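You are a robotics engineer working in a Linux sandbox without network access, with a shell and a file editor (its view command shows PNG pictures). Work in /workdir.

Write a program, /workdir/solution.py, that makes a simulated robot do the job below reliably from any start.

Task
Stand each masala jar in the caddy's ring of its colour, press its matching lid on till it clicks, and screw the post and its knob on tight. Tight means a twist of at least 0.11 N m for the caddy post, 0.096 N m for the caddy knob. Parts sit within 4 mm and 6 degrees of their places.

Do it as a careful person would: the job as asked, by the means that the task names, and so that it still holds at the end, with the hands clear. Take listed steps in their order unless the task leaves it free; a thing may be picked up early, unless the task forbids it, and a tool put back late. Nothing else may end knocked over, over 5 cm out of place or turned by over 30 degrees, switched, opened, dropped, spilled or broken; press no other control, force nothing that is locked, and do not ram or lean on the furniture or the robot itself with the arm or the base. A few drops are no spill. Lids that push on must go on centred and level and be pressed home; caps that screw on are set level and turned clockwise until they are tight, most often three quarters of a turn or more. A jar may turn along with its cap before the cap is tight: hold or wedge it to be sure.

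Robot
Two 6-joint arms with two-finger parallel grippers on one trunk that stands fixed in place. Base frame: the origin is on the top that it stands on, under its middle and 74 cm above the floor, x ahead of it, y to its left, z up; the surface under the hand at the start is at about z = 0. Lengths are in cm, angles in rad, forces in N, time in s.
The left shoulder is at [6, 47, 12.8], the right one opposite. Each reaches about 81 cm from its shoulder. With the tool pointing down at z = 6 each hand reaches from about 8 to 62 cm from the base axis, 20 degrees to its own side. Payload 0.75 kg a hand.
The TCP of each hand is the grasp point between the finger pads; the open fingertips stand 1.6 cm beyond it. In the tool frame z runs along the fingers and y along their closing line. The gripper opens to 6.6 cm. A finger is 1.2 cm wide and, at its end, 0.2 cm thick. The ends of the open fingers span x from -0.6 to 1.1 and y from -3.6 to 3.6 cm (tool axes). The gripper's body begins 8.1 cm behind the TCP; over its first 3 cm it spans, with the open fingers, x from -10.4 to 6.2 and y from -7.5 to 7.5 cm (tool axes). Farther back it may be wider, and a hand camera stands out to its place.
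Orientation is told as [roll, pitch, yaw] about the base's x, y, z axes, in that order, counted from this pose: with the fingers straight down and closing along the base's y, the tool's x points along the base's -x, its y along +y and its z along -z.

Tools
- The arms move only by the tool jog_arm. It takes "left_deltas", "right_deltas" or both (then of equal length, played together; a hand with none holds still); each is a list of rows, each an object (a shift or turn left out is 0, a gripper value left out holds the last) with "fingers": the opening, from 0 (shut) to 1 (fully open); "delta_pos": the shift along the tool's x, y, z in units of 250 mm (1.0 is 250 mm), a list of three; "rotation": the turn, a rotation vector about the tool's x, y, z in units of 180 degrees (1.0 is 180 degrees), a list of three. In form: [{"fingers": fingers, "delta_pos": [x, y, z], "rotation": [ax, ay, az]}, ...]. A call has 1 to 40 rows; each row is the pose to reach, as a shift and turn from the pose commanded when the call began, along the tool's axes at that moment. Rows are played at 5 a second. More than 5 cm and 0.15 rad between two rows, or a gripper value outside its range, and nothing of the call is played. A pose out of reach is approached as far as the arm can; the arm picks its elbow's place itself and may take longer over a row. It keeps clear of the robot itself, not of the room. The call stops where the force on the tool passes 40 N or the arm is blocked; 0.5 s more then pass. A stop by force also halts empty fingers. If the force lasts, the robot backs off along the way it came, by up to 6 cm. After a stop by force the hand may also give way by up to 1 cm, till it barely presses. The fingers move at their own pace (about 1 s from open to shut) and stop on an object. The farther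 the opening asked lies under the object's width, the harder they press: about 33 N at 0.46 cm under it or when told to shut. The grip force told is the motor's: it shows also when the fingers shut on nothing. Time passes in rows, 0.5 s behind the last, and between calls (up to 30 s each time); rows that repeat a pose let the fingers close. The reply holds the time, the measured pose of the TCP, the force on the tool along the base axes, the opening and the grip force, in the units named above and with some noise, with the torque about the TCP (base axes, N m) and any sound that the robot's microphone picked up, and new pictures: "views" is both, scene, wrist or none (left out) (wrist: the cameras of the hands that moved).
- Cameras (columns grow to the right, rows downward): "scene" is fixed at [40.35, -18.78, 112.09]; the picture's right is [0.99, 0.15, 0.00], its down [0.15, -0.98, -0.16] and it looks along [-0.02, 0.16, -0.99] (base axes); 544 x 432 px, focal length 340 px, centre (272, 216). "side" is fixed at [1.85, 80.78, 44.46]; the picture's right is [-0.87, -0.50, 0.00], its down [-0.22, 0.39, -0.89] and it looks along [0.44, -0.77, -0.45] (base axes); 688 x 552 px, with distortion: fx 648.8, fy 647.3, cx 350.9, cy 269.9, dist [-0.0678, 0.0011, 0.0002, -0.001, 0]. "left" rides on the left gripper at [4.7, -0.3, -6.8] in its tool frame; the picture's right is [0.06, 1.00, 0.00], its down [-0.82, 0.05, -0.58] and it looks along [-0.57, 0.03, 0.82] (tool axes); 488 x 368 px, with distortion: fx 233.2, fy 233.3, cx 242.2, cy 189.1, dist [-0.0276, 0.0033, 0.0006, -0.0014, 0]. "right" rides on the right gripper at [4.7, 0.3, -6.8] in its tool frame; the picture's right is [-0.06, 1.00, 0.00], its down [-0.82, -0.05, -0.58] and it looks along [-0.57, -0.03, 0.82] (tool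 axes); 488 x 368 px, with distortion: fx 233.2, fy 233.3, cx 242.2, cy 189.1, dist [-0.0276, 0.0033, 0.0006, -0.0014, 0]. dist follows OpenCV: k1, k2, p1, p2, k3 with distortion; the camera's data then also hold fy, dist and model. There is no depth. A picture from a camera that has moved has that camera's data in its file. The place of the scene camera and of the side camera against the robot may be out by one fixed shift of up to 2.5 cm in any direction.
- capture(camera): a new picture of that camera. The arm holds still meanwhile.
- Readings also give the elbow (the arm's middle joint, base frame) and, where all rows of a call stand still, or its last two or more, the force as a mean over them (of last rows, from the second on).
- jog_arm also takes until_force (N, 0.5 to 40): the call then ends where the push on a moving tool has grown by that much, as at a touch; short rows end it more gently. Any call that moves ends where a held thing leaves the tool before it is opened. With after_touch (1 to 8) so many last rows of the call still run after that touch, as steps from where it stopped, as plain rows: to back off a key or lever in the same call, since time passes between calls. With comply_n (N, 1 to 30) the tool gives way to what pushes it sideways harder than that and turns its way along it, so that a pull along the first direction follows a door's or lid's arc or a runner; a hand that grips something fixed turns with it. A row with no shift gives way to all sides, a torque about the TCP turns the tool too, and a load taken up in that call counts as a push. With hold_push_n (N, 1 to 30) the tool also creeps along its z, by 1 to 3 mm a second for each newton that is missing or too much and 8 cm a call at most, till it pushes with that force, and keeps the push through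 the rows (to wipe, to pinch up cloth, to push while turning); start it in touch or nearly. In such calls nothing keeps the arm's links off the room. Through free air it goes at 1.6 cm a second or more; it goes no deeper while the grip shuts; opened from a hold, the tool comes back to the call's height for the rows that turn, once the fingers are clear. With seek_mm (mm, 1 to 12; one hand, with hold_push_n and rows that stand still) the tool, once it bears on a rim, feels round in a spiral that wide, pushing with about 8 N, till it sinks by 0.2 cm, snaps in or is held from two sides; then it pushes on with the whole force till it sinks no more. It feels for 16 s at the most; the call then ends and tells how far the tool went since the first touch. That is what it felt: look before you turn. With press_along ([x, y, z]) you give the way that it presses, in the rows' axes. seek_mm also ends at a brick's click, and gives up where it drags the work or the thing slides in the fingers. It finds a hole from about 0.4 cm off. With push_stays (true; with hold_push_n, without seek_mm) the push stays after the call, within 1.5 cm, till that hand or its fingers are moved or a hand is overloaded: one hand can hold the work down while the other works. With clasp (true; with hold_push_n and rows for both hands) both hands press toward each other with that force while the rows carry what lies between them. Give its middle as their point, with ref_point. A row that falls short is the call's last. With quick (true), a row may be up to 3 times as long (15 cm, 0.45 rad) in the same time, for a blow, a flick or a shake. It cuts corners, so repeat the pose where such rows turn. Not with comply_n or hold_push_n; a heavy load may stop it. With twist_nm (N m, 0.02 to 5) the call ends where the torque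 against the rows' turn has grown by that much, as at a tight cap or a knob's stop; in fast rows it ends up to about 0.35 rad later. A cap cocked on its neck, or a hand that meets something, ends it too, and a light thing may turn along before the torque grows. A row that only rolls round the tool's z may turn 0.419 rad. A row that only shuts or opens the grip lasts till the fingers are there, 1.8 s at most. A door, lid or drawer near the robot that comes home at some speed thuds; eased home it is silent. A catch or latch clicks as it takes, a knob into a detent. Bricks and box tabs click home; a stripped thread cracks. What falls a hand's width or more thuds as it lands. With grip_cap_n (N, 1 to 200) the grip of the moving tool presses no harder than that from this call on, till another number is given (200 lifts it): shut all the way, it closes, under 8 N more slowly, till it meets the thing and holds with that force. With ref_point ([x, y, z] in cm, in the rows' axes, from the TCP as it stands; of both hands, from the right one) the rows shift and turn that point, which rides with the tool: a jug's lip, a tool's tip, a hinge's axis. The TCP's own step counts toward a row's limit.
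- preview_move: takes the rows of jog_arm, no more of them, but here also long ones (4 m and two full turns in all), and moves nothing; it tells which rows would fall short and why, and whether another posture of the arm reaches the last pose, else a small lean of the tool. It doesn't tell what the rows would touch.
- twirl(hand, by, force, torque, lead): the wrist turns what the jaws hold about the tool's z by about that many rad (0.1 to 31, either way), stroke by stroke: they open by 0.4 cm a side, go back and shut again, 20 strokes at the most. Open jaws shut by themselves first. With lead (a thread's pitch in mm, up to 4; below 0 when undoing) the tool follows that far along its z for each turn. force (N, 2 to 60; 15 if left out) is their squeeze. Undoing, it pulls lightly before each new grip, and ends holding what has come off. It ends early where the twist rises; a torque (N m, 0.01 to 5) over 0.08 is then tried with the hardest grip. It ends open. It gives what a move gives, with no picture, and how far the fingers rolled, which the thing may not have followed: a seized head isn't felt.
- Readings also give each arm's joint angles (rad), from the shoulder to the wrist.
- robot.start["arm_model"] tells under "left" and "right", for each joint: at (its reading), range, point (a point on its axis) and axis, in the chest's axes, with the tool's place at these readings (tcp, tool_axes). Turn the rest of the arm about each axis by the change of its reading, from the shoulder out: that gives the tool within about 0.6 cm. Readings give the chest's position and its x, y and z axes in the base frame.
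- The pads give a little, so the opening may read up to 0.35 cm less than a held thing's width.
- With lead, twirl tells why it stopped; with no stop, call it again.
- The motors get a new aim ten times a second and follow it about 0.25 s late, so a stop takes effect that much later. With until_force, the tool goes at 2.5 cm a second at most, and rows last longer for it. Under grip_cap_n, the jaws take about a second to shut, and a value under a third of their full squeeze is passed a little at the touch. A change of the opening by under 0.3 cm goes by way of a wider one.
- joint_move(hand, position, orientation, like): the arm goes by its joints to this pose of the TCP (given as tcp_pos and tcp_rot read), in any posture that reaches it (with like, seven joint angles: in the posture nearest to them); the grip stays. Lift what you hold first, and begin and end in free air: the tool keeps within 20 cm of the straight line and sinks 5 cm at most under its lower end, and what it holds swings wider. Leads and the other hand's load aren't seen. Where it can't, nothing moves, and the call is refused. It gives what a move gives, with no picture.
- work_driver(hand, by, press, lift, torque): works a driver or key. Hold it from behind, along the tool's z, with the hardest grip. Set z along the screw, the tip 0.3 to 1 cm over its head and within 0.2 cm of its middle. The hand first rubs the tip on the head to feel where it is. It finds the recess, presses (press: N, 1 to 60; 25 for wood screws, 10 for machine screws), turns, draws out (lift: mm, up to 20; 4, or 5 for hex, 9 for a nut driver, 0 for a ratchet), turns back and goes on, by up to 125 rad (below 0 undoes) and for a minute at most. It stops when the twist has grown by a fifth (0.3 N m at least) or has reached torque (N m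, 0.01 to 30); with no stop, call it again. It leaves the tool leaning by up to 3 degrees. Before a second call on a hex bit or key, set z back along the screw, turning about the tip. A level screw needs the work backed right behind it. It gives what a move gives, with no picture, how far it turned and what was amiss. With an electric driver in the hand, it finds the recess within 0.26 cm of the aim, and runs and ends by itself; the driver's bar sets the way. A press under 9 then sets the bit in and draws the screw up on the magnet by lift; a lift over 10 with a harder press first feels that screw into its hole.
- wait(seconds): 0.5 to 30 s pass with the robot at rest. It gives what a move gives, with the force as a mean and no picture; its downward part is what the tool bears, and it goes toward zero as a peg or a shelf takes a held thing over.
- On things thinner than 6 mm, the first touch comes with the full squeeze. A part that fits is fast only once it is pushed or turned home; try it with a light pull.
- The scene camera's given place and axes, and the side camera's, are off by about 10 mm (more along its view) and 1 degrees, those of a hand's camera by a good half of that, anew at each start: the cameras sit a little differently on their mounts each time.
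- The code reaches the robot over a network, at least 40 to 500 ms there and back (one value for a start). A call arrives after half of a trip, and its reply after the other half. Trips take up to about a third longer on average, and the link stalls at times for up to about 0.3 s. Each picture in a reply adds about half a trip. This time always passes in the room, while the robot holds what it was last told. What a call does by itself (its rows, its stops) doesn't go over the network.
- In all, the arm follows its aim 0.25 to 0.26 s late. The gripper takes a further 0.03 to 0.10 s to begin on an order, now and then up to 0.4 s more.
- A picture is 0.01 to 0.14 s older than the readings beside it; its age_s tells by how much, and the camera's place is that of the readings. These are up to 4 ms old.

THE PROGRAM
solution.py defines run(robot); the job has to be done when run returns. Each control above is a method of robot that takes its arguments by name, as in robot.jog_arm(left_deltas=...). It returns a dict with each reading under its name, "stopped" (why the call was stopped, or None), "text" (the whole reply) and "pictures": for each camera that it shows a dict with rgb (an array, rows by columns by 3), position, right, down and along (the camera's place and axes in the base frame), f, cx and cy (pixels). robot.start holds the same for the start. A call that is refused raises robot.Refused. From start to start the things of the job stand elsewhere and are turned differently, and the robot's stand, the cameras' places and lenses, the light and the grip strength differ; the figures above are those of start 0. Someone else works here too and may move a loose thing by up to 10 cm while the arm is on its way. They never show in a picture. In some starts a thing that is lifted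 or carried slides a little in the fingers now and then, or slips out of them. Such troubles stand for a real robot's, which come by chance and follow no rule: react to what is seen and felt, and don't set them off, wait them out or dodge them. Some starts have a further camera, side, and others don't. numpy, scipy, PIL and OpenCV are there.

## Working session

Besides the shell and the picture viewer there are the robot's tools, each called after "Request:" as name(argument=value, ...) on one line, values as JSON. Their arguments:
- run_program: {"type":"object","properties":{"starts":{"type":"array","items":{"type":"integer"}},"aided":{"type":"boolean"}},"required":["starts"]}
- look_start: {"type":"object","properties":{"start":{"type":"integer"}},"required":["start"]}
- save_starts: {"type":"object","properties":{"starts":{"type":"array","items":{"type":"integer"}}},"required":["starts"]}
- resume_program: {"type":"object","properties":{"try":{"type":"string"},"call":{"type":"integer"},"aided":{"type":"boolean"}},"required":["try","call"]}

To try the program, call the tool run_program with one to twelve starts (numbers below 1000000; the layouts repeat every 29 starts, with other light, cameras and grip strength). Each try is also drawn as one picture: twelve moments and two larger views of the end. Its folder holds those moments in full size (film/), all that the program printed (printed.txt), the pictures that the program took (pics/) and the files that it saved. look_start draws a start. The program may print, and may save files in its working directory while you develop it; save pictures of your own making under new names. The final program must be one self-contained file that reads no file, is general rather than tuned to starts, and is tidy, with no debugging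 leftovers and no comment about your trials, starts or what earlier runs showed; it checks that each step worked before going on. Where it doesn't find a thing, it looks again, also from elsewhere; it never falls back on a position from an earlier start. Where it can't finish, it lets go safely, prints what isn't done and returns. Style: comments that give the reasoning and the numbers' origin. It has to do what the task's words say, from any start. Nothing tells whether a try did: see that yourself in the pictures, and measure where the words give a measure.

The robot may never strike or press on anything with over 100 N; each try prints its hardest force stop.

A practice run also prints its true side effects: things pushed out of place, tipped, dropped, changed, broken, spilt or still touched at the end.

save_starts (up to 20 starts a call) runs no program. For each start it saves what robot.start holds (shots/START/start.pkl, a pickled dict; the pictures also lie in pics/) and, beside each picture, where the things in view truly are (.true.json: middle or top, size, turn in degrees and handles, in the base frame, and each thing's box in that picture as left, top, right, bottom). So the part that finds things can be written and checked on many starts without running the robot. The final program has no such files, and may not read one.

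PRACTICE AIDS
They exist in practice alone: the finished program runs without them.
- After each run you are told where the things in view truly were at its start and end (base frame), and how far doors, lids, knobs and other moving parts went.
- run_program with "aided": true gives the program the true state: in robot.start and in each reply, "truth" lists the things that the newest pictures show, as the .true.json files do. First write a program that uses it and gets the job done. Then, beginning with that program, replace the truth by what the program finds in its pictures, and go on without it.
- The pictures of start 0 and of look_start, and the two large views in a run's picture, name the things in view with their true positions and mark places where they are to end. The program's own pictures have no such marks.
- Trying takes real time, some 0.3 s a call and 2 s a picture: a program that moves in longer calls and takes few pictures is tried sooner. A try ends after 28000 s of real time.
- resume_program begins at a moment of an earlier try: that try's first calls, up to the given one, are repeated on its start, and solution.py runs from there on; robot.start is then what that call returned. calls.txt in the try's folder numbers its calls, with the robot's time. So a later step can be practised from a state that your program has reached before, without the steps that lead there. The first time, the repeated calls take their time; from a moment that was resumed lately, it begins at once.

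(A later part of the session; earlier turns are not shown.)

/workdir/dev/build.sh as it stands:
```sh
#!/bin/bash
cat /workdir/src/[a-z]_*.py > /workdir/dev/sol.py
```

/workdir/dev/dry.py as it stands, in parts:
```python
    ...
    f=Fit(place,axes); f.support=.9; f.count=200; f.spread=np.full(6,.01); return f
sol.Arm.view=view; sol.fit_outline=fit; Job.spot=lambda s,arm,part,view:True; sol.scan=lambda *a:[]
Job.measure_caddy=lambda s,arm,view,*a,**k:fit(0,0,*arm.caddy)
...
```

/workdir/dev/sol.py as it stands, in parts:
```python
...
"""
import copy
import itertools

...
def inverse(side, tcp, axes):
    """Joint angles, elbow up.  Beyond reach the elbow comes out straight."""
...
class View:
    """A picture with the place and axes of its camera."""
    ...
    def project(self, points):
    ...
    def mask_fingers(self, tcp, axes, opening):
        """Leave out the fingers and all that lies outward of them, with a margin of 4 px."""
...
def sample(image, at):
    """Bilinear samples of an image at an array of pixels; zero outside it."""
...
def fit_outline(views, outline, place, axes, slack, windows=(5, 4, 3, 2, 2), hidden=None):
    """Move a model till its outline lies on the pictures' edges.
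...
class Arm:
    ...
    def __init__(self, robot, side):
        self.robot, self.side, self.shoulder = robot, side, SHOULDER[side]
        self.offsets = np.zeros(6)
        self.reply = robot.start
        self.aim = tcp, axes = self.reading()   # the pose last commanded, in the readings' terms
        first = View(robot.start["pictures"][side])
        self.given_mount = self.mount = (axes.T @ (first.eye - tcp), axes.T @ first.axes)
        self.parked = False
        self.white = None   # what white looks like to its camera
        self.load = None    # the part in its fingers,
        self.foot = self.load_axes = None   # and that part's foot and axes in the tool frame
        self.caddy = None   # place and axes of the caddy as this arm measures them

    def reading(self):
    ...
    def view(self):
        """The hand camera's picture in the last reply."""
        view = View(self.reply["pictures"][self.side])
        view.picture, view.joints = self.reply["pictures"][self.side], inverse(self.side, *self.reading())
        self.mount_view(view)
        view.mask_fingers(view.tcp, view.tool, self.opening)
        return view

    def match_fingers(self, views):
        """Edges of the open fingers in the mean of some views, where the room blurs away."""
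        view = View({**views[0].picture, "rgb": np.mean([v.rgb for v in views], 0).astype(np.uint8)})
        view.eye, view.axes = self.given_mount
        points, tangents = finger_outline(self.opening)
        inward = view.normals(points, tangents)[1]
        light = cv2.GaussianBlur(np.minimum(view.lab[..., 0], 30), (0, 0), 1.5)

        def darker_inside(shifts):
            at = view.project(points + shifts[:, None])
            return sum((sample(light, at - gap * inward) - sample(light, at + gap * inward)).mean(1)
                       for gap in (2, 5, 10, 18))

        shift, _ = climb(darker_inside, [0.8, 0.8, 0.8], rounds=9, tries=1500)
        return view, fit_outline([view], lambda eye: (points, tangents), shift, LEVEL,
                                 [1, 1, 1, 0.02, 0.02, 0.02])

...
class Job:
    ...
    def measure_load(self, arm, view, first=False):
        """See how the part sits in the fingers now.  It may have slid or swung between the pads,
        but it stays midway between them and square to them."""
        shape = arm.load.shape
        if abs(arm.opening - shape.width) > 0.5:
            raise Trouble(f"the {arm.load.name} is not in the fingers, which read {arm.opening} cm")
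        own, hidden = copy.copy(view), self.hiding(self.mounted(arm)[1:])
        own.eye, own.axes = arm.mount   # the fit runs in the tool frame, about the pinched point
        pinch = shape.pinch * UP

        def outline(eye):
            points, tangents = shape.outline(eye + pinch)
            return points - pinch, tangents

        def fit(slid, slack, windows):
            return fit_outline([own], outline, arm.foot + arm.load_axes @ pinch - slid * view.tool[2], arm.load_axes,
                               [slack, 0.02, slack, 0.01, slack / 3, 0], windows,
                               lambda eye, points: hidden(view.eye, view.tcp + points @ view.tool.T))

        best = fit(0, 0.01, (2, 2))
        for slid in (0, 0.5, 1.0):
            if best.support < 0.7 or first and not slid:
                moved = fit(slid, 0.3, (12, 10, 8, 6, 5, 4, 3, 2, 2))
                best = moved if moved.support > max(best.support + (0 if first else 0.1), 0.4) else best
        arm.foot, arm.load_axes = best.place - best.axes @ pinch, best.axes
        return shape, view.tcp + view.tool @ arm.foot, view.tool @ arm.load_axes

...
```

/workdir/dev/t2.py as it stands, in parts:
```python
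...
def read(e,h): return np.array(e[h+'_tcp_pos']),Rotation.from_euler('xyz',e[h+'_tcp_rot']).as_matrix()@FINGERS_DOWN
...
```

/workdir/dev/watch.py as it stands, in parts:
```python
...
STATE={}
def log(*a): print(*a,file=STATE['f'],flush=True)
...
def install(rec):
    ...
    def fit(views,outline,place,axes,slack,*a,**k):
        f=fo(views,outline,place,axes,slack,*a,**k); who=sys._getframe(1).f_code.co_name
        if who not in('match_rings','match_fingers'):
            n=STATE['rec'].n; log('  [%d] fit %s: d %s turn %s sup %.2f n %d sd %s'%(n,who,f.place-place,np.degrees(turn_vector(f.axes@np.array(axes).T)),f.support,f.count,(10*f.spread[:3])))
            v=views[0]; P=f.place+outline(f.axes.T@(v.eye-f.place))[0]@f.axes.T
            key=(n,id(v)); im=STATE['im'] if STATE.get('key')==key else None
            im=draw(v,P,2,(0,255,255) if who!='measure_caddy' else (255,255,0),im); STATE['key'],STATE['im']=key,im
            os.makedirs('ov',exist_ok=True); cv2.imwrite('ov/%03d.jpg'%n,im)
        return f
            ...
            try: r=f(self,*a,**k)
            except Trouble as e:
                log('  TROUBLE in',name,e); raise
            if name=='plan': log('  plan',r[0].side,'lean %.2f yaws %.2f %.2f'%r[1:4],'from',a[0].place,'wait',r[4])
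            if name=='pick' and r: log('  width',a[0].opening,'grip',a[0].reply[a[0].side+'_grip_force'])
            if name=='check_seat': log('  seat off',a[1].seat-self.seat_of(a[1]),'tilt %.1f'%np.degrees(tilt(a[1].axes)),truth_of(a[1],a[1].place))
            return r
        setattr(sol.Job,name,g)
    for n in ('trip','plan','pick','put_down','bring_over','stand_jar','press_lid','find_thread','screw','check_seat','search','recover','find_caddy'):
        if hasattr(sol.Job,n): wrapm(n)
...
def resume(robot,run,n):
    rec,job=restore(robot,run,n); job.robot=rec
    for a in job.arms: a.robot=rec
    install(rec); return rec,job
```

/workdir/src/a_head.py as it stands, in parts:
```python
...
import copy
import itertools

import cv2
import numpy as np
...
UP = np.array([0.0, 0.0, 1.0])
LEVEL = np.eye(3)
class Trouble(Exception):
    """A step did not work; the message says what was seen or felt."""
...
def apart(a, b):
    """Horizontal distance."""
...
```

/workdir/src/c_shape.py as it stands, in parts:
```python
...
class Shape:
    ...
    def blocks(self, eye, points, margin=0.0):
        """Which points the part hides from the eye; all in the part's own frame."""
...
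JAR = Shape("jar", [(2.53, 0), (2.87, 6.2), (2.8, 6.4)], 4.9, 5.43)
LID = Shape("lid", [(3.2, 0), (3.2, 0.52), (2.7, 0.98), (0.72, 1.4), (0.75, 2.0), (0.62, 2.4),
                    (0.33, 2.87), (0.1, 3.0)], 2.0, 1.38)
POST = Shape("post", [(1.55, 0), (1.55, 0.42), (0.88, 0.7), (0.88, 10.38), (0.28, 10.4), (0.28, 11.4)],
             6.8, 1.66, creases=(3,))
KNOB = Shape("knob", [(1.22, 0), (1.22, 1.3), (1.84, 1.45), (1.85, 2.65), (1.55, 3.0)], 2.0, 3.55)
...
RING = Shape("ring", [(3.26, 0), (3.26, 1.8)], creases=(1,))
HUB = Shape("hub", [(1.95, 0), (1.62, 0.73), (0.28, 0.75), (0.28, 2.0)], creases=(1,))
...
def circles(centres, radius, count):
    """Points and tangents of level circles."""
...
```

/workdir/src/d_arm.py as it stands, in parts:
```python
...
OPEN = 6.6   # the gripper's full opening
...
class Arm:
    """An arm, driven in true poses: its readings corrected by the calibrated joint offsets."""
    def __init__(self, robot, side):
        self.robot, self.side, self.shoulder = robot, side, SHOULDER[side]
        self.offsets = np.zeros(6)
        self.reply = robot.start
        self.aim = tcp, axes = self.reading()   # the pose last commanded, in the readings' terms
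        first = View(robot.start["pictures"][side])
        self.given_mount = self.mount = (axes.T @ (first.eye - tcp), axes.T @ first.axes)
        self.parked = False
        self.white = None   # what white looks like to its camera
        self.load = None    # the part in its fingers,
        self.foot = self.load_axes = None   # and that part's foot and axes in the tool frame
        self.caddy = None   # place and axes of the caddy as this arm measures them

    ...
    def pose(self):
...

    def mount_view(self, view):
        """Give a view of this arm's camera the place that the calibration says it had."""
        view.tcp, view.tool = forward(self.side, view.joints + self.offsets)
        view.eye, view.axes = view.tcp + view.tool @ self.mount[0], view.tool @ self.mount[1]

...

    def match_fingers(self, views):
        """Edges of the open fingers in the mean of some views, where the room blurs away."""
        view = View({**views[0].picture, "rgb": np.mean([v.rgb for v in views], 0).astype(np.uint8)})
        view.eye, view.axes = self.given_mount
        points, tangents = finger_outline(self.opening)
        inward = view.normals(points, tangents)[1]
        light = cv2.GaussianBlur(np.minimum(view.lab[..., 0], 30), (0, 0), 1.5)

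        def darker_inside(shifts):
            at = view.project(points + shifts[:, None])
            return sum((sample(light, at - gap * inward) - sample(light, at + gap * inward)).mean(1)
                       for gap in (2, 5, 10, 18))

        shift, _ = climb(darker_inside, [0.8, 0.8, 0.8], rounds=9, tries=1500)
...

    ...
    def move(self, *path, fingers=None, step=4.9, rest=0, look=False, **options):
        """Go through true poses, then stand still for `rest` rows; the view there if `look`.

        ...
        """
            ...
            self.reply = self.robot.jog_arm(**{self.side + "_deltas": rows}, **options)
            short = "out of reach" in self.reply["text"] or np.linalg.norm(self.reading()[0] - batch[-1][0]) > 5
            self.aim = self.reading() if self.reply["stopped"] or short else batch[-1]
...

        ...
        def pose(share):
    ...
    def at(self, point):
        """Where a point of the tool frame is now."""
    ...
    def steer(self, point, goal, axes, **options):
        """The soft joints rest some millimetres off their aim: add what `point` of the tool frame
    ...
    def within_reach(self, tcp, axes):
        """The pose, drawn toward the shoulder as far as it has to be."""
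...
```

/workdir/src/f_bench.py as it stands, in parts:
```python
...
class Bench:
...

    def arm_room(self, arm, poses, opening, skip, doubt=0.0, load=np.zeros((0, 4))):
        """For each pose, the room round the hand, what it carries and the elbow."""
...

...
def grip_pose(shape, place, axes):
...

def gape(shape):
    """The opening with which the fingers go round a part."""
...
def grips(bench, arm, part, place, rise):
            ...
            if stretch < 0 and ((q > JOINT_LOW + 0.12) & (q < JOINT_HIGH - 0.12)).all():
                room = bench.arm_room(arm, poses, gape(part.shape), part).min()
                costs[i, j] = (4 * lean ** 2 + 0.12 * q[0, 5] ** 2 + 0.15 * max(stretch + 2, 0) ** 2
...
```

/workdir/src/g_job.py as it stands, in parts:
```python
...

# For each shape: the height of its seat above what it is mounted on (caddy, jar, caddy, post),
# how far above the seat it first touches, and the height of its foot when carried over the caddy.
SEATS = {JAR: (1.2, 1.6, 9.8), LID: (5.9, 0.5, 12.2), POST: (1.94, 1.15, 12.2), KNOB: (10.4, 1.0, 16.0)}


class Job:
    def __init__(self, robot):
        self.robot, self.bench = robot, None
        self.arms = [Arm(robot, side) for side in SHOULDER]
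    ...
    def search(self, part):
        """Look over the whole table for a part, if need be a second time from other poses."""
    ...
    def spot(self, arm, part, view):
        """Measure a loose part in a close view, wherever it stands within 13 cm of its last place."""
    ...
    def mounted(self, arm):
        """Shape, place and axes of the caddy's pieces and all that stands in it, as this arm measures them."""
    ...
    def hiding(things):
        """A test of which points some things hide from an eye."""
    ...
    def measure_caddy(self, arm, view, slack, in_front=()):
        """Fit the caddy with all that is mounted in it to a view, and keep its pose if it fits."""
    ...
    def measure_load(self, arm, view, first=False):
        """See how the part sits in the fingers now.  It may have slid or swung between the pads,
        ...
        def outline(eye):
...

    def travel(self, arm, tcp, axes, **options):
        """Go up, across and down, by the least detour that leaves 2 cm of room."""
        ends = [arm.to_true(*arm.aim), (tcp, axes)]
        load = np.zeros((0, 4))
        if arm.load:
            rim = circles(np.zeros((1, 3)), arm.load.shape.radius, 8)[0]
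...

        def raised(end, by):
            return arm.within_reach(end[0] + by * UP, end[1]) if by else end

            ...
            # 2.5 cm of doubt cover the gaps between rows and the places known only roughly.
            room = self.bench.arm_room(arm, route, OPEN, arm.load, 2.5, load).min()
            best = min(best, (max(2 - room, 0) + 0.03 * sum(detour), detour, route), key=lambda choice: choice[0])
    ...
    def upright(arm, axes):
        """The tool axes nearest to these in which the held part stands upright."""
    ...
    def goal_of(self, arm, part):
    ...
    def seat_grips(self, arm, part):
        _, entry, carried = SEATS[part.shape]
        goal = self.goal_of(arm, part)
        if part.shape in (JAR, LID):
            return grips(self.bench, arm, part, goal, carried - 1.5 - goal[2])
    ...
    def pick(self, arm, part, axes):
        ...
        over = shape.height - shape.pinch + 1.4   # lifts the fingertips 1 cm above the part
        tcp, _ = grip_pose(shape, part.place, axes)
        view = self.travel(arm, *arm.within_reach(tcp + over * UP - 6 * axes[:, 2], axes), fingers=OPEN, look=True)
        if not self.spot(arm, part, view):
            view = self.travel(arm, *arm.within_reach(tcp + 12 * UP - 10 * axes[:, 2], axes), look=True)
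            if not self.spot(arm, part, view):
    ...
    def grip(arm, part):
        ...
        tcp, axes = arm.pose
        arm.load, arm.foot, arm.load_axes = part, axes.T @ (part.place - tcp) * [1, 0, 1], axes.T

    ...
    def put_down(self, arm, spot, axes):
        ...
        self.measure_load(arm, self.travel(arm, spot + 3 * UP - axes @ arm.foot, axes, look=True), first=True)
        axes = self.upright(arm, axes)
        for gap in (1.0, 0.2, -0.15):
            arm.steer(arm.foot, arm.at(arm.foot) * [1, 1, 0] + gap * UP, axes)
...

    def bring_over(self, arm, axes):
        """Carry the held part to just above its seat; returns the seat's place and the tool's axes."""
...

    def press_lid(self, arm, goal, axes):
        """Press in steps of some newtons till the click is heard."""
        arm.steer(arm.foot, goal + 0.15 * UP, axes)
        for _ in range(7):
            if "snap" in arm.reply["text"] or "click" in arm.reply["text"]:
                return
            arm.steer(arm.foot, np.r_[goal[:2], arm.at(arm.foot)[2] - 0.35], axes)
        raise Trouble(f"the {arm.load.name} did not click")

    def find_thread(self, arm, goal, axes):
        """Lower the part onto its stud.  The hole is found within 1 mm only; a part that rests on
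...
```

View /workdir/tmp/a.png

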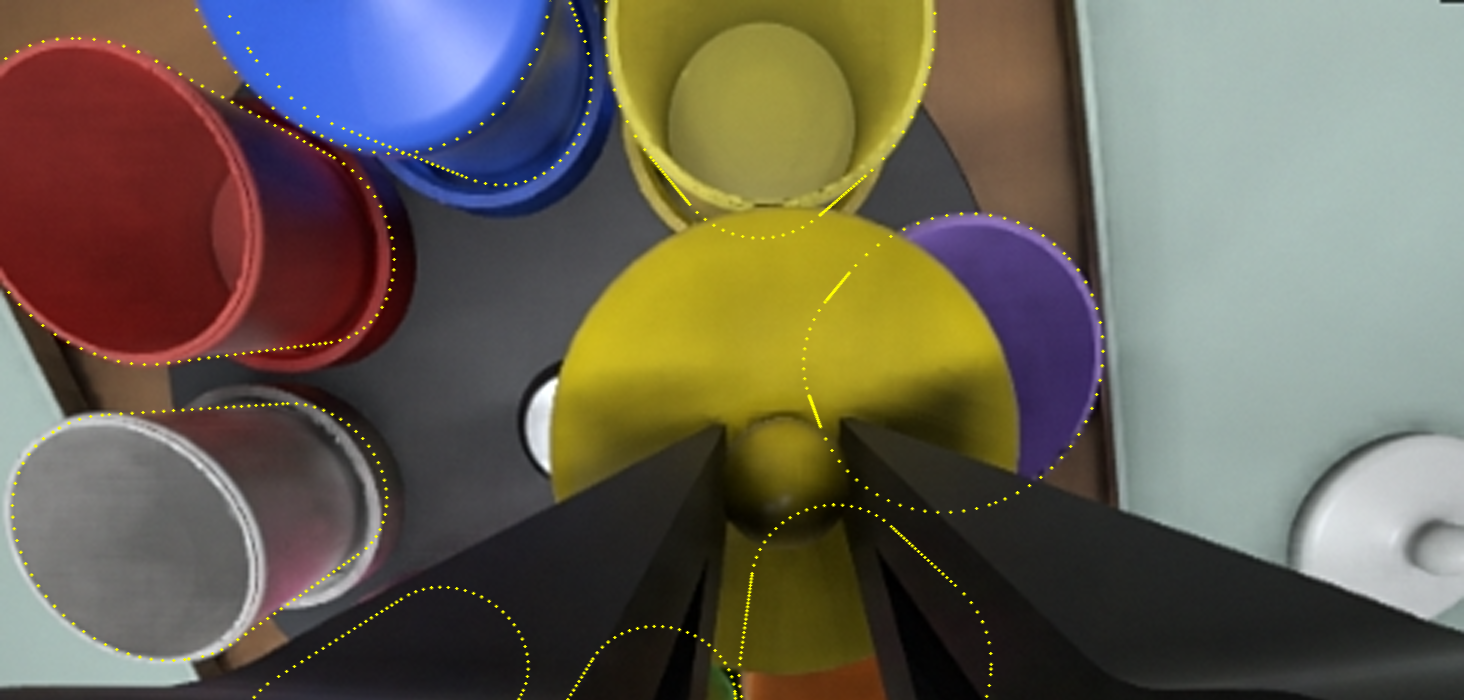

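```bash
cd /workdir; tail -n 8 tmp/d0.txt | cut -c1-200; python3 - <<'EOF'
def sub(f,a,b):
    s=open(f).read(); assert s.count(a)==1,(f,a[:60],s.count(a)); open(f,'w').write(s.replace(a,b))
def between(f,a,b,new):
    s=open(f).read(); i=s.index(a); j=s.index(b,i); open(f,'w').write(s[:i]+new+s[j:])
g='src/g_job.py'; d='src/d_arm.py'; f='src/f_bench.py'
sub(d,'''        self.caddy = None   # place''','''        self.clicked = False   # whether a click was heard since it took that part
        self.caddy = None   # place''')
sub(d,'''            short = "out of''','''            self.clicked |= bool(re.search("heard.*(snap|click)", self.reply["text"]))
            short = "out of''')
sub('src/a_head.py','import itertools\n','import itertools\nimport re\n')
sub(d,'''    def match_fingers(''','''    def foresee(self, points):
        """Which points of the tool frame the camera sees past the fingers and their load."""
        view = View(self.robot.start["pictures"][self.side])
        view.eye, view.axes = self.mount
        view.mask_fingers(np.zeros(3), LEVEL, self.opening)
        own = [self.load_axes.T @ (view.eye - self.foot), (points - self.foot) @ self.load_axes]
        return (sample(view.clear, view.project(points)) > 0.5) & ~self.load.shape.blocks(*own, 0.3)

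    def match_fingers(''')
sub(f,'''def gape(shape):''','''def look_pose(shape, place, axes):
    """From where a part is measured before it is gripped: just above it, and 6 cm back."""
    return grip_pose(shape, place + (shape.height - shape.pinch + 1.4) * UP - 6 * axes[:, 2], axes)


def gape(shape):''')
sub(f,'''                room = bench.arm_room(arm, poses, gape(part.shape), part).min()''','''                room = min(bench.arm_room(arm, poses, gape(part.shape), part).min(),
                           bench.arm_room(arm, [look_pose(part.shape, place, axes)], OPEN, part)[0])''')
between(g,'        tcp, _ = grip_pose(shape, part.place, axes)\n        view = self.travel','            if not self.spot(arm, part, view):\n                self.search','''        tcp, _ = look_pose(shape, part.place, axes)
        view = self.travel(arm, *arm.within_reach(tcp, axes), fingers=OPEN, look=True)
        if not self.spot(arm, part, view):
            view = self.travel(arm, *self.roomy(arm, tcp + 10 * UP - 4 * axes[:, 2], axes), look=True)
''')
sub(g,'''    def travel(self''','''    def roomy(self, arm, tcp, axes):
        """The pose nearest to this one that is within reach and has 2 cm of room."""
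        poses = [arm.within_reach(tcp + shift, axes)
                 for shift in np.mgrid[-9:10:3, -9:10:3, 0:7:3].reshape(3, -1).T]
        room = self.bench.arm_room(arm, poses, OPEN, None)
        return poses[np.argmax(np.minimum(room, 2) - [0.05 * np.linalg.norm(pose[0] - tcp) for pose in poses])]

    def travel(self''')
between(g,'    def bring_over(','        axes = self.upright(arm, axes)\n        arm.move(*(arm.within_reach(goal','''    def base_of(self, arm, part):
        """The mounted thing that takes the part, and all the others that may hide it."""
        shape, things = SEATS[part.shape][3], self.mounted(arm)[1:]
        base = min((thing for thing in things if thing[0] is shape), key=lambda t: apart(t[1], self.goal_of(arm, part)))
        return base, [thing for thing in things if thing is not base]

    def vantage(self, arm, axes, attempt):
        """Where to stop with the load so that the camera sees most of what takes it, and from close by."""
        (shape, place, _), others = self.base_of(arm, arm.load)
        over = place * [1, 1, 0] + SEATS[arm.load.shape][2] * UP - axes @ arm.foot
        poses = [arm.within_reach(over + shift, axes) for shift in np.mgrid[-8:9:2, -8:9:2, 0:1].reshape(3, -1).T]
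        rooms = self.bench.arm_room(arm, poses, arm.opening, arm.load, 0, arm.load_points())
        scores = []
        for (tcp, _), room in zip(poses, rooms):
            eye = tcp + axes @ arm.mount[0]
            points = shape.outline(eye - place, 0.5)[0]
            points = place + points[points[:, 2] > 0.7 * min(shape.height, 9) - 1.5]   # its upper part counts
            shown = arm.foresee((points - tcp) @ axes) & ~self.hiding(others)(eye, points)
            scores.append(shown.mean() - 0.02 * apart(tcp, over) - 0.02 * apart(eye, place) - max(1.5 - room, 0))
        for _ in range(attempt):   # a new attempt looks from elsewhere
            taken = poses[np.argmax(scores)][0]
            scores = [score - 0.3 * (apart(tcp, taken) < 5) for score, (tcp, _) in zip(scores, poses)]
        return poses[np.argmax(scores)]

    def bring_over(self, arm, axes, attempt=0):
        """Carry the held part to just above its seat; returns the seat's place and the tool's axes."""
        part = arm.load
        _, entry, carried, _ = SEATS[part.shape]
        view = self.travel(arm, *self.vantage(arm, axes, attempt), look=True)
        load = self.measure_load(arm, view, first=True)
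        if self.measure_caddy(arm, view, 0.4, [load]).support < 0.48:
            raise Trouble("the caddy is not where it was")
        # Jars have 2 mm of play in their rings, so what takes the part is measured by itself.
        (shape, place, _), others = self.base_of(arm, part)
        fit = fit_outline([view], shape.outline, place, LEVEL, [0.2, 0.2, 0.03, 0, 0, 0],
                          (8, 6, 4, 3, 2, 2), self.hiding([*others, load]))
        goal = self.goal_of(arm, part) + (fit.place - place) * [1, 1, 0] * (fit.support > 0.45)
''')
sub(g,'_, entry, carried = SEATS[part.shape]\n        goal = self.goal_of(arm, part)\n        if part.shape in','_, entry, carried, _ = SEATS[part.shape]\n        goal = self.goal_of(arm, part)\n        if part.shape in')
between(g,'# For each shape: the height','\n\nclass Job','''# For each shape: the height of its seat above what it is mounted on (caddy, jar, caddy, post),
# how far above the seat it first touches, the height of its foot when carried over the caddy,
# and the shape that takes it.
SEATS = {JAR: (1.2, 1.6, 9.8, RING), LID: (5.9, 0.5, 12.2, JAR),
         POST: (1.94, 1.15, 12.2, HUB), KNOB: (10.4, 1.0, 16.0, POST)}
''')
between(g,'        load = np.zeros((0, 4))\n        if arm.load:','\n        def raised','')
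sub(g,'2.5, load).min()','2.5, arm.load_points()).min()')
sub(f,'load=np.zeros((0, 4))','load=np.zeros((0, 4))')
sub(d,'''    def mount_view(''','''    def load_points(self):
        """The rim of the held part's foot in the tool frame, as balls without radius."""
        if not self.load:
            return np.zeros((0, 4))
        return np.c_[self.foot + circles(np.zeros((1, 3)), self.load.shape.radius, 8)[0] @ self.load_axes.T, np.zeros(8)]

    def mount_view(''')
between(g,'    def press_lid(','    def find_thread(','''    def press_lid(self, arm, goal, axes):
        """Press in steps of about 4 N till the click is heard."""
        arm.steer(arm.foot, goal + 0.15 * UP, axes)
        for _ in range(6):
            if not arm.clicked:
                arm.steer(arm.foot, np.r_[goal[:2], arm.at(arm.foot)[2] - 0.5], axes)
        if not arm.clicked:
            raise Trouble(f"the {arm.load.name} did not click")

''')
sub(g,'''        arm.load, arm.foot, arm.load_axes = part,''','''        arm.clicked = False
        arm.load, arm.foot, arm.load_axes = part,''')
s=open('dev/dry.py').read()
s=s.replace("sol.Arm.view=view;","sol.Arm.view=view; Job.vantage0=Job.vantage;")
open('dev/dry.py','w').write(s)
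s=open('dev/watch.py').read()
s=s.replace("""    for n in ('trip',""","""    bo=sol.Job.bring_over
    def bring(self,arm,*a,**k):
        r=bo(self,arm,*a,**k); T=STATE['rec'].truth or []; sh=arm.load.shape
        c=[t for t in T if 'caddy' in t['name']]
        if sh is LID and c:
            g=np.array(c[0]['centre'])+(r[0]-arm.caddy[0]); lid=min([t for t in T if t['name'].endswith('lid')] or c,key=lambda t:apart(np.array(t['centre']),g)); jar=min([t for t in T if t['name'].endswith('jar')] or c,key=lambda t:apart(np.array(t['centre']),g))
            e=[x for x in STATE['seen'] if x[0]==arm.side][-1]
            log('  true lid-jar',np.array(lid['centre'])-jar['centre'],'thought',e[1]-r[0],'tilt',lid['tilt'])
        return r
    sol.Job.bring_over=bring
    ml=sol.Job.measure_load; STATE['seen']=[]
    def mload(self,arm,*a,**k):
        r=ml(self,arm,*a,**k); STATE['seen'].append((arm.side,r[1])); return r
    sol.Job.measure_load=mload
    for n in ('trip',""")
s=s.replace("for a in job.arms: a.robot=rec","for a in job.arms: a.robot=rec; a.clicked=False")
s=s.replace("""v=views[0]; P=f.place+outline(f.axes.T@(v.eye-f.place))[0]@f.axes.T
            key=(n,id(v));""","""v=views[0]; P=f.place+outline(f.axes.T@(v.eye-f.place))[0]@f.axes.T
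            key=(n,id(v.rgb));""")
open('dev/watch.py','w').write(s)
EOF
bash dev/build.sh; cd dev; time python3 dry.py 14 15; sed -n 20,30p ../src/c_shape.py >/dev/null
```

```text
21 trips 22 t 695 calls 409 high 29 room 0.67 yellow lid pick/travel row 13/14 elbow [ 12.39 -29.57  11.6 ] q [ 1.22 -0.52  2.44  0.    1.22 -0.  ]
22 trips 22 t 655 calls 381 high 24 room 1.06 pink lid let_go row 0/1 ball [ 0.8  -1.73  1.62] at [45.29 -0.98  8.71] furn 9.6 ['pink jar']
23 trips 19 t 589 calls 343 high 25 room 0.86 orange lid pick/travel row 12/13 elbow [ 26.49 -27.25  11.65] q [ 0.77 -0.38  2.38 -0.    0.79  0.  ]
24 trips 25 t 726 calls 418 high 26 room 1.02 green lid let_go row 0/1 ball [0.8  1.73 1.62] at [36.71  3.03  8.67] furn 16.8 ['green jar']
25 trips 22 t 653 calls 377 high 26 room 0.98 red lid press_lid row 0/1 ball [ 0.8  -0.83  1.62] at [44.15 -3.91  8.63] furn 11.2 ['red jar']
26 trips 23 t 679 calls 394 high 27 room 1.02 pink lid let_go row 0/1 ball [ 0.8  -1.73  1.62] at [47.1  -1.48  8.67] furn 9.4 ['pink jar']
27 trips 22 t 666 calls 383 high 26 room -0.31 orange lid pick/travel row 8/13 elbow [ 25.67 -28.53  11.65] q [ 0.75 -0.44  2.42  0.    0.81 -0.  ]
28 trips 21 t 638 calls 368 high 28 room 1.02 orange lid let_go row 0/1 ball [0.8  1.73 1.62] at [29.24 10.78  8.67] furn 22.3 ['orange jar']
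14 trips 24 t 706 calls 406 high 25 room 0.98 red lid press_lid row 0/1 ball [ 0.8  -0.83  1.62] at [45.18 -3.2   8.63] furn 11.0 ['red jar'] 
   LIMIT blue lid pick/travel [-0.71  0.52  1.06  0.1   1.53 -0.04] [-0.75  0.84  0.45  0.1   1.89 -0.04]
real	0m25.776s
user	0m26.554s
sys	0m0.351s
```

Request:
resume_program(try="018_start8", call=189, aided=true)

```text
start 8: the program crashed; ended at 372 s after 7 calls; force stops 0; side effects: sc lid yellow is still touched; picture: runs/020_start8/film.png
truly, at the start (base frame, cm): spice caddy middle [37.1, 3.5, 1.5], turned -92.0 degrees; masala jar middle [37.1, -17.5, 3.6], turned -90.0 degrees; masala jar middle [46.9, 24.5, 3.6], turned -50.0 degrees; masala jar middle [13.6, 28.4, 3.2], turned 63.0 degrees; masala jar middle [48.8, -27.3, 3.6], turned 123.0 degrees; masala jar middle [42.7, 54.1, 3.2], turned 113.0 degrees; masala jar middle [56.5, -41.4, 3.2], turned 58.0 degrees; masala jar middle [37.3, 43.3, 3.6], turned 172.0 degrees; masala jar middle [46.9, -17.5, 3.6], turned -170.0 degrees; masala jar lid middle [27.2, 29.4, 1.9], turned -31.0 degrees; masala jar lid middle [7.2, -29.2, 1.5], turned 118.0 degrees; masala jar lid middle [27.3, -36.5, 1.9], turned -90.0 degrees; masala jar lid middle [32.4, 52.5, 1.5], turned 7.0 degrees; masala jar lid middle [37.0, -36.3, 1.9], turned -134.0 degrees; masala jar lid middle [27.3, 43.5, 1.9], turned -90.0 degrees; masala jar lid middle [27.9, -20.4, 1.9], turned 1.0 degrees
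truly, at the end (base frame, cm): spice caddy middle [37.1, 3.5, 1.5], turned -92.0 degrees; masala jar middle [46.3, 3.1, 4.4], turned -82.0 degrees; masala jar middle [43.3, -3.3, 4.4], turned -114.0 degrees; masala jar middle [36.8, -5.6, 4.4], turned 111.0 degrees; masala jar middle [30.5, -2.7, 4.4], turned -129.0 degrees; masala jar middle [28.1, 3.7, 4.4], turned 39.0 degrees; masala jar middle [30.9, 10.0, 4.4], turned 108.0 degrees; masala jar middle [37.4, 12.5, 4.4], turned 130.0 degrees; masala jar middle [43.7, 9.6, 4.4], turned -92.0 degrees; masala jar lid middle [46.3, 3.1, 8.7], turned -41.0 degrees; masala jar lid middle [7.1, -29.2, 1.5], turned 118.0 degrees; masala jar lid middle [27.3, -36.5, 1.9], turned -90.0 degrees; masala jar lid middle [32.4, 52.5, 1.5], turned 7.0 degrees; masala jar lid middle [37.0, -36.3, 1.9], turned -134.0 degrees; masala jar lid middle [27.3, 43.5, 1.9], turned -90.0 degrees; masala jar lid middle [27.9, -20.4, 1.9], turned 1.0 degrees
blue jar True 189
yellow jar True 189
red jar True 189
purple jar True 189
orange jar True 189
green jar True 189
white jar True 189
pink jar True 189
blue lid True 189
Traceback (most recent call last):
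  File "solution.py", line 7, in run
    if part.seat is None: job.trip(part)
                          ~~~~~~~~^^^^^^
  File "/workdir/dev/watch.py", line 41, in g
    try: r=f(self,*a,**k)
           ~^^^^^^^^^^^^^
  File "/workdir/dev/sol.py", line 1307, in trip
    goal, axes = self.bring_over(arm, tool_axes(end_yaw, lean))
                 ~~~~~~~~~~~~~~~^^^^^^^^^^^^^^^^^^^^^^^^^^^^^^^
  File "/workdir/dev/watch.py", line 41, in g
    try: r=f(self,*a,**k)
           ~^^^^^^^^^^^^^
  File "/workdir/dev/watch.py", line 51, in bring
    r=bo(self,arm,*a,**k); T=STATE['rec'].truth or []; sh=arm.load.shape
  File "/workdir/dev/sol.py", line 1180, in bring_over
    view = self.travel(arm, *self.vantage(arm, axes, attempt), look=True)
                             ~~~~~~~~~~~~^^^^^^^^^^^^^^^^^^^^
  File "/workdir/dev/sol.py", line 1169, in vantage
    shown = arm.foresee((points - tcp) @ axes) & ~self.hiding(others)(eye, points)
            ~~~~~~~~~~~^^^^^^^^^^^^^^^^^^^^^^^
  File "/workdir/dev/sol.py", line 471, in foresee
    view = View(self.robot.start["pictures"][self.side])
                ~~~~~~~~~~~~~~~~~~~~~~~~~~~~^^^^^^^^^^^
KeyError: 'right'
```

```bash
cd /workdir; cut -c1-150 runs/020_start8/detail.txt | grep -v -E "fit (spot|pick)|pick |trip|t=.*plan|width" | sed 's/turn \[[^]]*\]//; s/sd \[.*//' | awk '/bring_over/{on=1} /plan /{on=0;print} on' | tail -n 150
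```

```text
  plan right lean -0.30 yaws 1.46 2.94 from [  7.994 -29.637   0.2  ] wait None
[196 t=372.3] bring_over right 
```

```bash
cd /workdir; cat > dev/ed.py <<'EOF'
def sub(f,a,b):
    s=open(f).read(); assert s.count(a)==1,(f,a[:60],s.count(a)); open(f,'w').write(s.replace(a,b))
def between(f,a,b,new):
    s=open(f).read(); assert s.count(a)==1,(f,a[:60],s.count(a)); i=s.index(a); j=s.index(b,i); open(f,'w').write(s[:i]+new+s[j:])
import glob
A,B,C,D,E,F,G=sorted(glob.glob('/workdir/src/[a-z]_*.py'))[:7]
EOF
PYTHONPATH=dev python3 - <<'EOF'
from ed import *
between(D,'    def foresee(','    def match_fingers(','''    def own_view(self):
        """The last picture with its camera given in the tool frame, and the fingers as they are now."""
        view = View(self.picture)
        view.eye, view.axes = self.mount
        view.mask_fingers(np.zeros(3), LEVEL, self.opening)
        return view

''')
sub(D,'''        first = View(robot.start["pictures"][side])
''','''        self.picture = robot.start["pictures"][side]
        first = View(self.picture)
''')
sub(D,'''        view = View(self.reply["pictures"][self.side])
        view.picture, view.joints = self.reply["pictures"][self.side], inverse(self.side, *self.reading())
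''','''        self.picture = self.reply["pictures"][self.side]
        view = View(self.picture)
        view.joints = inverse(self.side, *self.reading())
''')
sub(D,'View({**views[0].picture, "rgb"','View({**self.picture, "rgb"')
sub(G,'''        own, hidden = copy.copy(view), self.hiding(self.mounted(arm)[1:])
        own.eye, own.axes = arm.mount   # the fit runs in the tool frame, about the pinched point
        pinch = shape.pinch * UP
''','''        own, hidden = arm.own_view(), self.hiding(self.mounted(arm)[1:])
        pinch = shape.pinch * UP   # the fit runs in the tool frame, about the pinched point
''')
sub(A,'import copy\n','')
sub(G,'''        scores = []
        for (tcp, _), room''','''        own, scores = arm.own_view(), []
        for (tcp, _), room''')
sub(G,'''            shown = arm.foresee((points - tcp) @ axes) & ~self.hiding(others)(eye, points)
''','''            load = arm.load.shape, tcp + axes @ arm.foot, axes @ arm.load_axes
            shown = (sample(own.clear, own.project((points - tcp) @ axes)) > 0.5) & ~self.hiding([load, *others])(eye, points)
''')
sub('dev/watch.py','a.clicked=False','a.clicked=False; a.picture=getattr(a,"picture",None)')
EOF
bash dev/build.sh; cat > dev/show.sh <<'EOF'
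#!/bin/bash
cut -c1-170 /workdir/runs/$1/detail.txt | grep -v -E "fit (spot|pick)|\] pick |trip|t=.*plan|width" | sed 's/turn \[[^]]*\]//; s/sd \[.*//' | awk '/bring_over/{on=1} /plan /{on=0;print} on||/TROUBLE/'
EOF
chmod +x dev/show.sh; cd dev; time python3 dry.py 14 15
```

```text
14 trips 24 t 706 calls 406 high 25 room 0.98 red lid press_lid row 0/1 ball [ 0.8  -0.83  1.62] at [45.18 -3.2   8.63] furn 11.0 ['red jar'] 
   LIMIT blue lid pick/travel [-0.71  0.52  1.06  0.1   1.53 -0.04] [-0.75  0.84  0.45  0.1   1.89 -0.04]
real	0m22.668s
user	0m22.695s
sys	0m0.084s
```

Request:
resume_program(try="018_start8", call=189, aided=true)

```text
start 8: the program crashed; ended at 627 s after 157 calls; force stops 0; side effects: none; picture: runs/021_start8/film.png
truly, at the start (base frame, cm): spice caddy middle [37.1, 3.5, 1.5], turned -92.0 degrees; masala jar middle [37.1, -17.5, 3.6], turned -90.0 degrees; masala jar middle [46.9, 24.5, 3.6], turned -50.0 degrees; masala jar middle [13.6, 28.4, 3.2], turned 63.0 degrees; masala jar middle [48.8, -27.3, 3.6], turned 123.0 degrees; masala jar middle [42.7, 54.1, 3.2], turned 113.0 degrees; masala jar middle [56.5, -41.4, 3.2], turned 58.0 degrees; masala jar middle [37.3, 43.3, 3.6], turned 172.0 degrees; masala jar middle [46.9, -17.5, 3.6], turned -170.0 degrees; masala jar lid middle [27.2, 29.4, 1.9], turned -31.0 degrees; masala jar lid middle [7.2, -29.2, 1.5], turned 118.0 degrees; masala jar lid middle [27.3, -36.5, 1.9], turned -90.0 degrees; masala jar lid middle [32.4, 52.5, 1.5], turned 7.0 degrees; masala jar lid middle [37.0, -36.3, 1.9], turned -134.0 degrees; masala jar lid middle [27.3, 43.5, 1.9], turned -90.0 degrees; masala jar lid middle [27.9, -20.4, 1.9], turned 1.0 degrees
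truly, at the end (base frame, cm): spice caddy middle [37.1, 3.5, 1.5], turned -92.0 degrees; masala jar middle [46.2, 3.3, 4.4], turned -83.0 degrees; masala jar middle [43.3, -3.3, 4.4], turned -134.0 degrees; masala jar middle [36.8, -5.6, 4.4], turned 113.0 degrees; masala jar middle [30.5, -2.7, 4.4], turned -129.0 degrees; masala jar middle [27.9, 3.8, 4.4], turned 42.0 degrees; masala jar middle [30.9, 10.0, 4.4], turned 108.0 degrees; masala jar middle [37.5, 12.6, 4.4], turned 128.0 degrees; masala jar middle [43.6, 9.7, 4.4], turned -93.0 degrees; masala jar lid middle [46.2, 3.3, 8.7], turned -39.0 degrees; masala jar lid middle [43.3, -3.3, 8.6], turned 180.0 degrees; masala jar lid middle [36.8, -5.6, 8.6], turned -59.0 degrees; masala jar lid middle [30.5, -2.7, 8.6], turned -67.0 degrees; masala jar lid middle [27.9, 3.8, 8.6], turned -81.0 degrees; masala jar lid middle [30.9, 10.0, 8.6], turned -136.0 degrees; masala jar lid middle [37.5, 12.6, 8.6], turned 116.0 degrees
blue jar True 189
yellow jar True 189
red jar True 189
purple jar True 189
orange jar True 189
green jar True 189
white jar True 189
pink jar True 189
blue lid True 189
yellow lid True 205
red lid True 225
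purple lid True 241
orange lid True 257
green lid True 277
white lid True 304
pink lid True 318
0.32243535730112133 stopped in row 3 (left hand): the torque grew by the amount asked; the commanded pose is now the measured one -0.06138504250979454 [36.564  3.081  2.446] [-0.1, 0.5, -0.7]
[ 0.005  0.002 -0.003  0.007 -0.017 -0.015 -0.    -0.013]
1.6224353573011217 None 0.00011910922141974409 [36.752  2.892  2.768] [-5.7, 8.5, -3.6]
Traceback (most recent call last):
  File "solution.py", line 7, in run
    if part.seat is None: job.trip(part)
                          ~~~~~~~~^^^^^^
  File "/workdir/dev/watch.py", line 41, in g
    try: r=f(self,*a,**k)
           ~^^^^^^^^^^^^^
  File "/workdir/dev/sol.py", line 1313, in trip
    self.screw(arm, self.find_thread(arm, goal, axes))
    ~~~~~~~~~~^^^^^^^^^^^^^^^^^^^^^^^^^^^^^^^^^^^^^^^^
  File "/workdir/dev/watch.py", line 41, in g
    try: r=f(self,*a,**k)
           ~^^^^^^^^^^^^^
  File "/workdir/dev/sol.py", line 1264, in screw
    axes = self.regrip(arm, axes)
  File "/workdir/dev/sol.py", line 1255, in regrip
    self.grip(arm, part)
    ~~~~~~~~~^^^^^^^^^^^
  File "/workdir/dev/sol.py", line 1125, in grip
    raise Trouble(f"the fingers shut to {arm.opening} cm, which is not the {part.name}'s width")
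sol.Trouble: the fingers shut to 0.02 cm, which is not the post's width
```

```bash
cd /workdir; dev/show.sh 021_start8 | grep -v "fit fit" | tail -n 150
```

```text
  plan right lean -0.30 yaws 1.46 2.94 from [  7.994 -29.637   0.2  ] wait None
[196 t=372.3] bring_over right 
  [197] fit measure_caddy: d [-0.182 -0.045  0.083]  sup 0.62 n 163 
  [197] fit bring_over: d [-0.056 -0.36  -0.011]  sup 0.97 n 62 
  [199] steer r 0.05 t -0.08 z -0.11 ang 0.006 F [2.3, 2.0, 2.1]
  [200] steer r -0.01 t -0.08 z 0.06 ang 0.006 F [0.8, 1.8, 1.1]
  true lid-jar [ 0.  -0.1  5.3] thought [ 0.092 -0.02   1.497] tilt 0
[200 t=381.1] press_lid right  
  [201] steer r 0.02 t 0.23 z 0.28 ang 0.007 F [0.4, -0.1, 1.8]
  [202] steer r 0.12 t 0.10 z 0.22 ang 0.013 F [1.3, 2.3, 8.8]
  [203] steer r 0.17 t 0.01 z 0.07 ang 0.019 F [3.1, 5.6, 10.2] heard: snap
[205 t=386.5] check_seat right yellow lid 
  [205] fit measure_caddy: d [ 0.134 -0.003 -0.124]  sup 0.65 n 253 
  [205] fit check_seat: d [ 0.068 -0.032  0.127]  sup 0.92 n 83 
  seat off [-0.062 -0.307  0.   ] tilt 2.8 true [43.4, -3.3, 8.6] tilt 0
  plan left lean 0.00 yaws -0.39 -0.79 from [38.486 33.77   0.2  ] wait None
[212 t=402.6] bring_over left 
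  [213] fit measure_caddy: d [0.    0.037 0.125]  sup 0.60 n 219 
  [213] fit bring_over: d [0.022 0.003 0.049]  sup 0.92 n 72 
  [215] steer r -0.02 t -0.04 z -0.28 ang 0.008 F [7.0, -8.4, 1.0]
  [216] steer r 0.02 t 0.12 z 0.12 ang 0.003 F [7.1, -7.1, 0.5]
  [217] steer r 0.02 t 0.12 z 0.02 ang 0.003 F [4.6, -5.3, -0.1]
  [218] steer r 0.02 t 0.12 z 0.01 ang 0.003 F [5.5, -6.3, 0.8]
  [219] steer r 0.00 t 0.10 z -0.12 ang 0.001 F [7.2, -6.9, -0.2]
  true lid-jar [ 2.6 -6.5  4.3] thought [-0.038 -0.012  1.324] tilt 0
[219 t=412.9] press_lid left  
  [220] steer r -0.03 t -0.07 z 0.15 ang 0.002 F [8.0, -7.0, 1.7]
  [221] steer r 0.06 t -0.12 z 0.52 ang 0.011 F [4.1, -5.1, 2.8]
  [222] steer r 0.12 t -0.14 z 0.32 ang 0.018 F [6.2, -5.2, 6.1]
  [223] steer r -0.22 t -0.06 z 0.35 ang 0.004 F [-4.9, 6.0, -1.6] heard: snap
[225 t=419.1] check_seat left red lid 
  [225] fit measure_caddy: d [-0.035  0.005 -0.116]  sup 0.58 n 309 
  [225] fit check_seat: d [ 0.098 -0.233 -0.284]  sup 0.93 n 93 
  seat off [-0.051 -0.112  0.   ] tilt 2.9 true [46.3, 3.1, 8.7] tilt 0
  plan right lean 0.00 yaws 0.41 0.91 from [ 27.972 -37.485   0.2  ] wait None
[232 t=431.8] bring_over right 
  [233] fit measure_caddy: d [0.093 0.051 0.092]  sup 0.63 n 207 
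  [233] fit bring_over: d [0.    0.011 0.01 ]  sup 0.92 n 71 
  [235] steer r -0.04 t -0.09 z -0.09 ang 0.005 F [6.1, 7.8, 0.9]
  [236] steer r 0.02 t 0.02 z 0.31 ang 0.004 F [5.6, 7.6, 1.5]
  true lid-jar [-0.1  0.1  5.5] thought [ 0.057 -0.089  1.521] tilt 0
[236 t=440.3] press_lid right  
  [237] steer r -0.00 t 0.03 z 0.17 ang 0.005 F [4.2, 6.2, 2.3]
  [238] steer r 0.05 t -0.01 z 0.23 ang 0.010 F [3.4, 3.5, 1.7]
  [239] steer r 0.12 t 0.00 z 0.29 ang 0.016 F [4.7, 5.7, 5.5] heard: snap
[241 t=445.6] check_seat right purple lid 
  [241] fit measure_caddy: d [-0.127 -0.076 -0.165]  sup 0.72 n 428 
  [241] fit check_seat: d [-0.017 -0.16   0.049]  sup 0.90 n 90 
  seat off [0.239 0.03  0.   ] tilt 1.9 true [36.8, -5.6, 8.6] tilt 0
  plan left lean 0.07 yaws 0.20 -1.12 from [32.572 52.252  0.2  ] wait None
[248 t=459.1] bring_over left 
  [249] fit measure_caddy: d [ 0.03  -0.011  0.107]  sup 0.58 n 286 
  [249] fit bring_over: d [-0.087  0.135  0.019]  sup 0.87 n 66 
  [251] steer r 0.02 t -0.05 z -0.36 ang 0.011 F [5.0, -11.6, 1.8]
  [252] steer r 0.04 t -0.03 z 0.00 ang 0.008 F [4.5, -9.7, 0.3]
  true lid-jar [0.  0.  5.2] thought [-0.019 -0.042  1.245] tilt 1
[252 t=468.4] press_lid left  
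  [253] steer r -0.01 t -0.05 z 0.04 ang 0.008 F [5.8, -10.7, 0.2]
  [254] steer r 0.01 t -0.00 z 0.26 ang 0.004 F [5.2, -9.7, 2.4]
  [255] steer r 0.05 t -0.00 z 0.42 ang 0.004 F [3.5, -8.3, 3.2] heard: snap
[257 t=473.6] check_seat left orange lid 
  [257] fit measure_caddy: d [-0.047 -0.058  0.012]  sup 0.58 n 305 
  [257] fit check_seat: d [-0.043 -0.02   0.057]  sup 0.81 n 79 
  seat off [-0.079  0.136  0.   ] tilt 1.9 true [30.5, -2.7, 8.6] tilt 0
  plan right lean 0.07 yaws 0.30 1.14 from [ 37.604 -37.129   0.2  ] wait None
[264 t=487.3] bring_over right 
  [265] fit measure_caddy: d [0.075 0.157 0.292]  sup 0.67 n 171 
  [265] fit bring_over: d [-0.024  0.002  0.018]  sup 0.92 n 69 
  [267] steer r -0.04 t 0.05 z -0.29 ang 0.006 F [5.2, 10.4, 1.4]
  [268] steer r 0.00 t 0.03 z 0.06 ang 0.003 F [5.0, 9.7, 1.3]
  true lid-jar [-0.1  0.1  5.3] thought [-0.053 -0.006  1.317] tilt 1
[268 t=497.0] press_lid right  
  [269] steer r 0.01 t 0.02 z 0.20 ang 0.003 F [3.6, 9.7, 2.0]
  [270] steer r 0.07 t 0.01 z 0.48 ang 0.011 F [4.4, 8.0, 4.6]
  [271] steer r 0.11 t -0.01 z 0.47 ang 0.021 F [2.6, 6.8, 5.7]
  [272] steer r 0.11 t -0.03 z 0.50 ang 0.021 F [1.7, 0.4, 5.3]
  [273] steer r 0.00 t -0.09 z 0.48 ang 0.013 F [-2.3, -5.9, 4.7]
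  [274] steer r 0.05 t -0.09 z 0.34 ang 0.011 F [-0.2, 0.6, 6.8]
  [275] steer r 0.10 t -0.14 z 0.19 ang 0.016 F [1.9, 1.7, 16.0] heard: snap
[277 t=505.8] check_seat right green lid 
  [277] fit measure_caddy: d [ 0.014 -0.058 -0.161]  sup 0.74 n 383 
  [277] fit check_seat: d [-0.245 -0.083  0.074]  sup 0.90 n 89 
  seat off [-0.115  0.067  0.   ] tilt 1.0 true [27.9, 3.8, 8.6] tilt 0
  plan right lean 0.00 yaws 0.86 1.38 from [ 28.685 -20.718   0.2  ] wait [15.    0.04  0.  ]
  plan left lean 0.00 yaws -1.38 0.03 from [15.19   0.301  0.325] wait None
[296 t=540.7] bring_over left 
  [297] fit measure_caddy: d [-0.023  0.104 -0.007]  sup 0.65 n 218 
  [297] fit bring_over: d [-0.012  0.028  0.039]  sup 0.87 n 67 
  [299] steer r 0.07 t -0.07 z 0.10 ang 0.009 F [0.4, -0.1, 2.0]
  [300] steer r -0.00 t -0.04 z 0.01 ang 0.009 F [0.4, 0.9, 2.5]
  true lid-jar [0.  0.1 5.2] thought [-0.015 -0.086  1.716] tilt 1
[300 t=550.0] press_lid left  
  [301] steer r 0.15 t -0.03 z 0.17 ang 0.014 F [-0.6, -1.2, 5.7]
  [302] steer r 0.05 t -0.06 z 0.05 ang 0.012 F [1.0, -1.0, 4.7] heard: snap
[304 t=555.1] check_seat left white lid 
  [304] fit measure_caddy: d [ 0.056 -0.006 -0.148]  sup 0.69 n 346 
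  [304] fit check_seat: d [0.111 0.028 0.114]  sup 0.81 n 80 
  seat off [ 0.025 -0.013  0.   ] tilt 1.6 true [37.5, 12.6, 8.6] tilt 0
  plan left lean 0.00 yaws -0.17 -0.99 from [27.397 43.381  0.2  ] wait None
[310 t=565.9] bring_over left 
  [311] fit measure_caddy: d [ 0.007 -0.028  0.005]  sup 0.74 n 369 
  [311] fit bring_over: d [-0.056 -0.011  0.084]  sup 0.87 n 69 
  [313] steer r 0.03 t 0.10 z 0.09 ang 0.008 F [2.0, -3.0, 1.7]
  [314] steer r 0.04 t 0.08 z 0.26 ang 0.001 F [2.3, -0.6, 1.7]
  true lid-jar [0.  0.  5.3] thought [0.082 0.011 1.694] tilt 1
[314 t=574.8] press_lid left  
  [315] steer r -0.01 t -0.03 z 0.24 ang 0.006 F [0.9, -0.9, 1.6]
  [316] steer r -0.00 t -0.03 z 0.17 ang 0.009 F [-0.5, 0.3, 3.0] heard: snap
[318 t=579.6] check_seat left pink lid 
  [318] fit measure_caddy: d [-0.012 -0.009 -0.023]  sup 0.67 n 428 
  [318] fit check_seat: d [0.011 0.045 0.08 ]  sup 0.82 n 80 
  seat off [-0.075  0.011  0.   ] tilt 1.0 true [30.9, 10.0, 8.6] tilt 0
  plan left lean 0.00 yaws -0.14 -0.96 from [48.467 41.163  0.2  ] wait None
[324 t=590.8] bring_over left 
  [325] fit measure_caddy: d [ 0.002 -0.029  0.141]  sup 0.65 n 432 
  [325] fit bring_over: d [-0.011  0.028 -0.016]  sup 0.70 n 67 
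  [327] steer r 0.41 t 0.09 z 1.13 ang 0.035 F [2.0, -4.7, 19.1]
  [328] steer r -0.04 t -0.02 z -0.19 ang 0.024 F [2.1, -4.0, 17.7]
[328 t=599.8] find_thread left  
  [329] steer r 0.15 t -0.01 z 0.19 ang 0.005 F [3.5, -3.7, 18.7]
  [330] steer r 0.04 t -0.06 z 0.14 ang 0.005 F [2.1, -2.3, 19.5]
[330 t=601.5] screw left 
  [343] steer r 0.16 t -0.06 z 0.21 ang 0.017 F [0.3, -1.7, 1.6]
  [343] fit regrip: d [ 0.08 -0.31  0.06]  sup 0.16 n 22 
  [344] steer r -0.10 t -0.05 z -0.27 ang 0.004 F [-5.2, 7.7, -1.5]
  [345] steer r -0.02 t 0.01 z -0.23 ang 0.002 F [-5.4, 7.1, -2.0]
```

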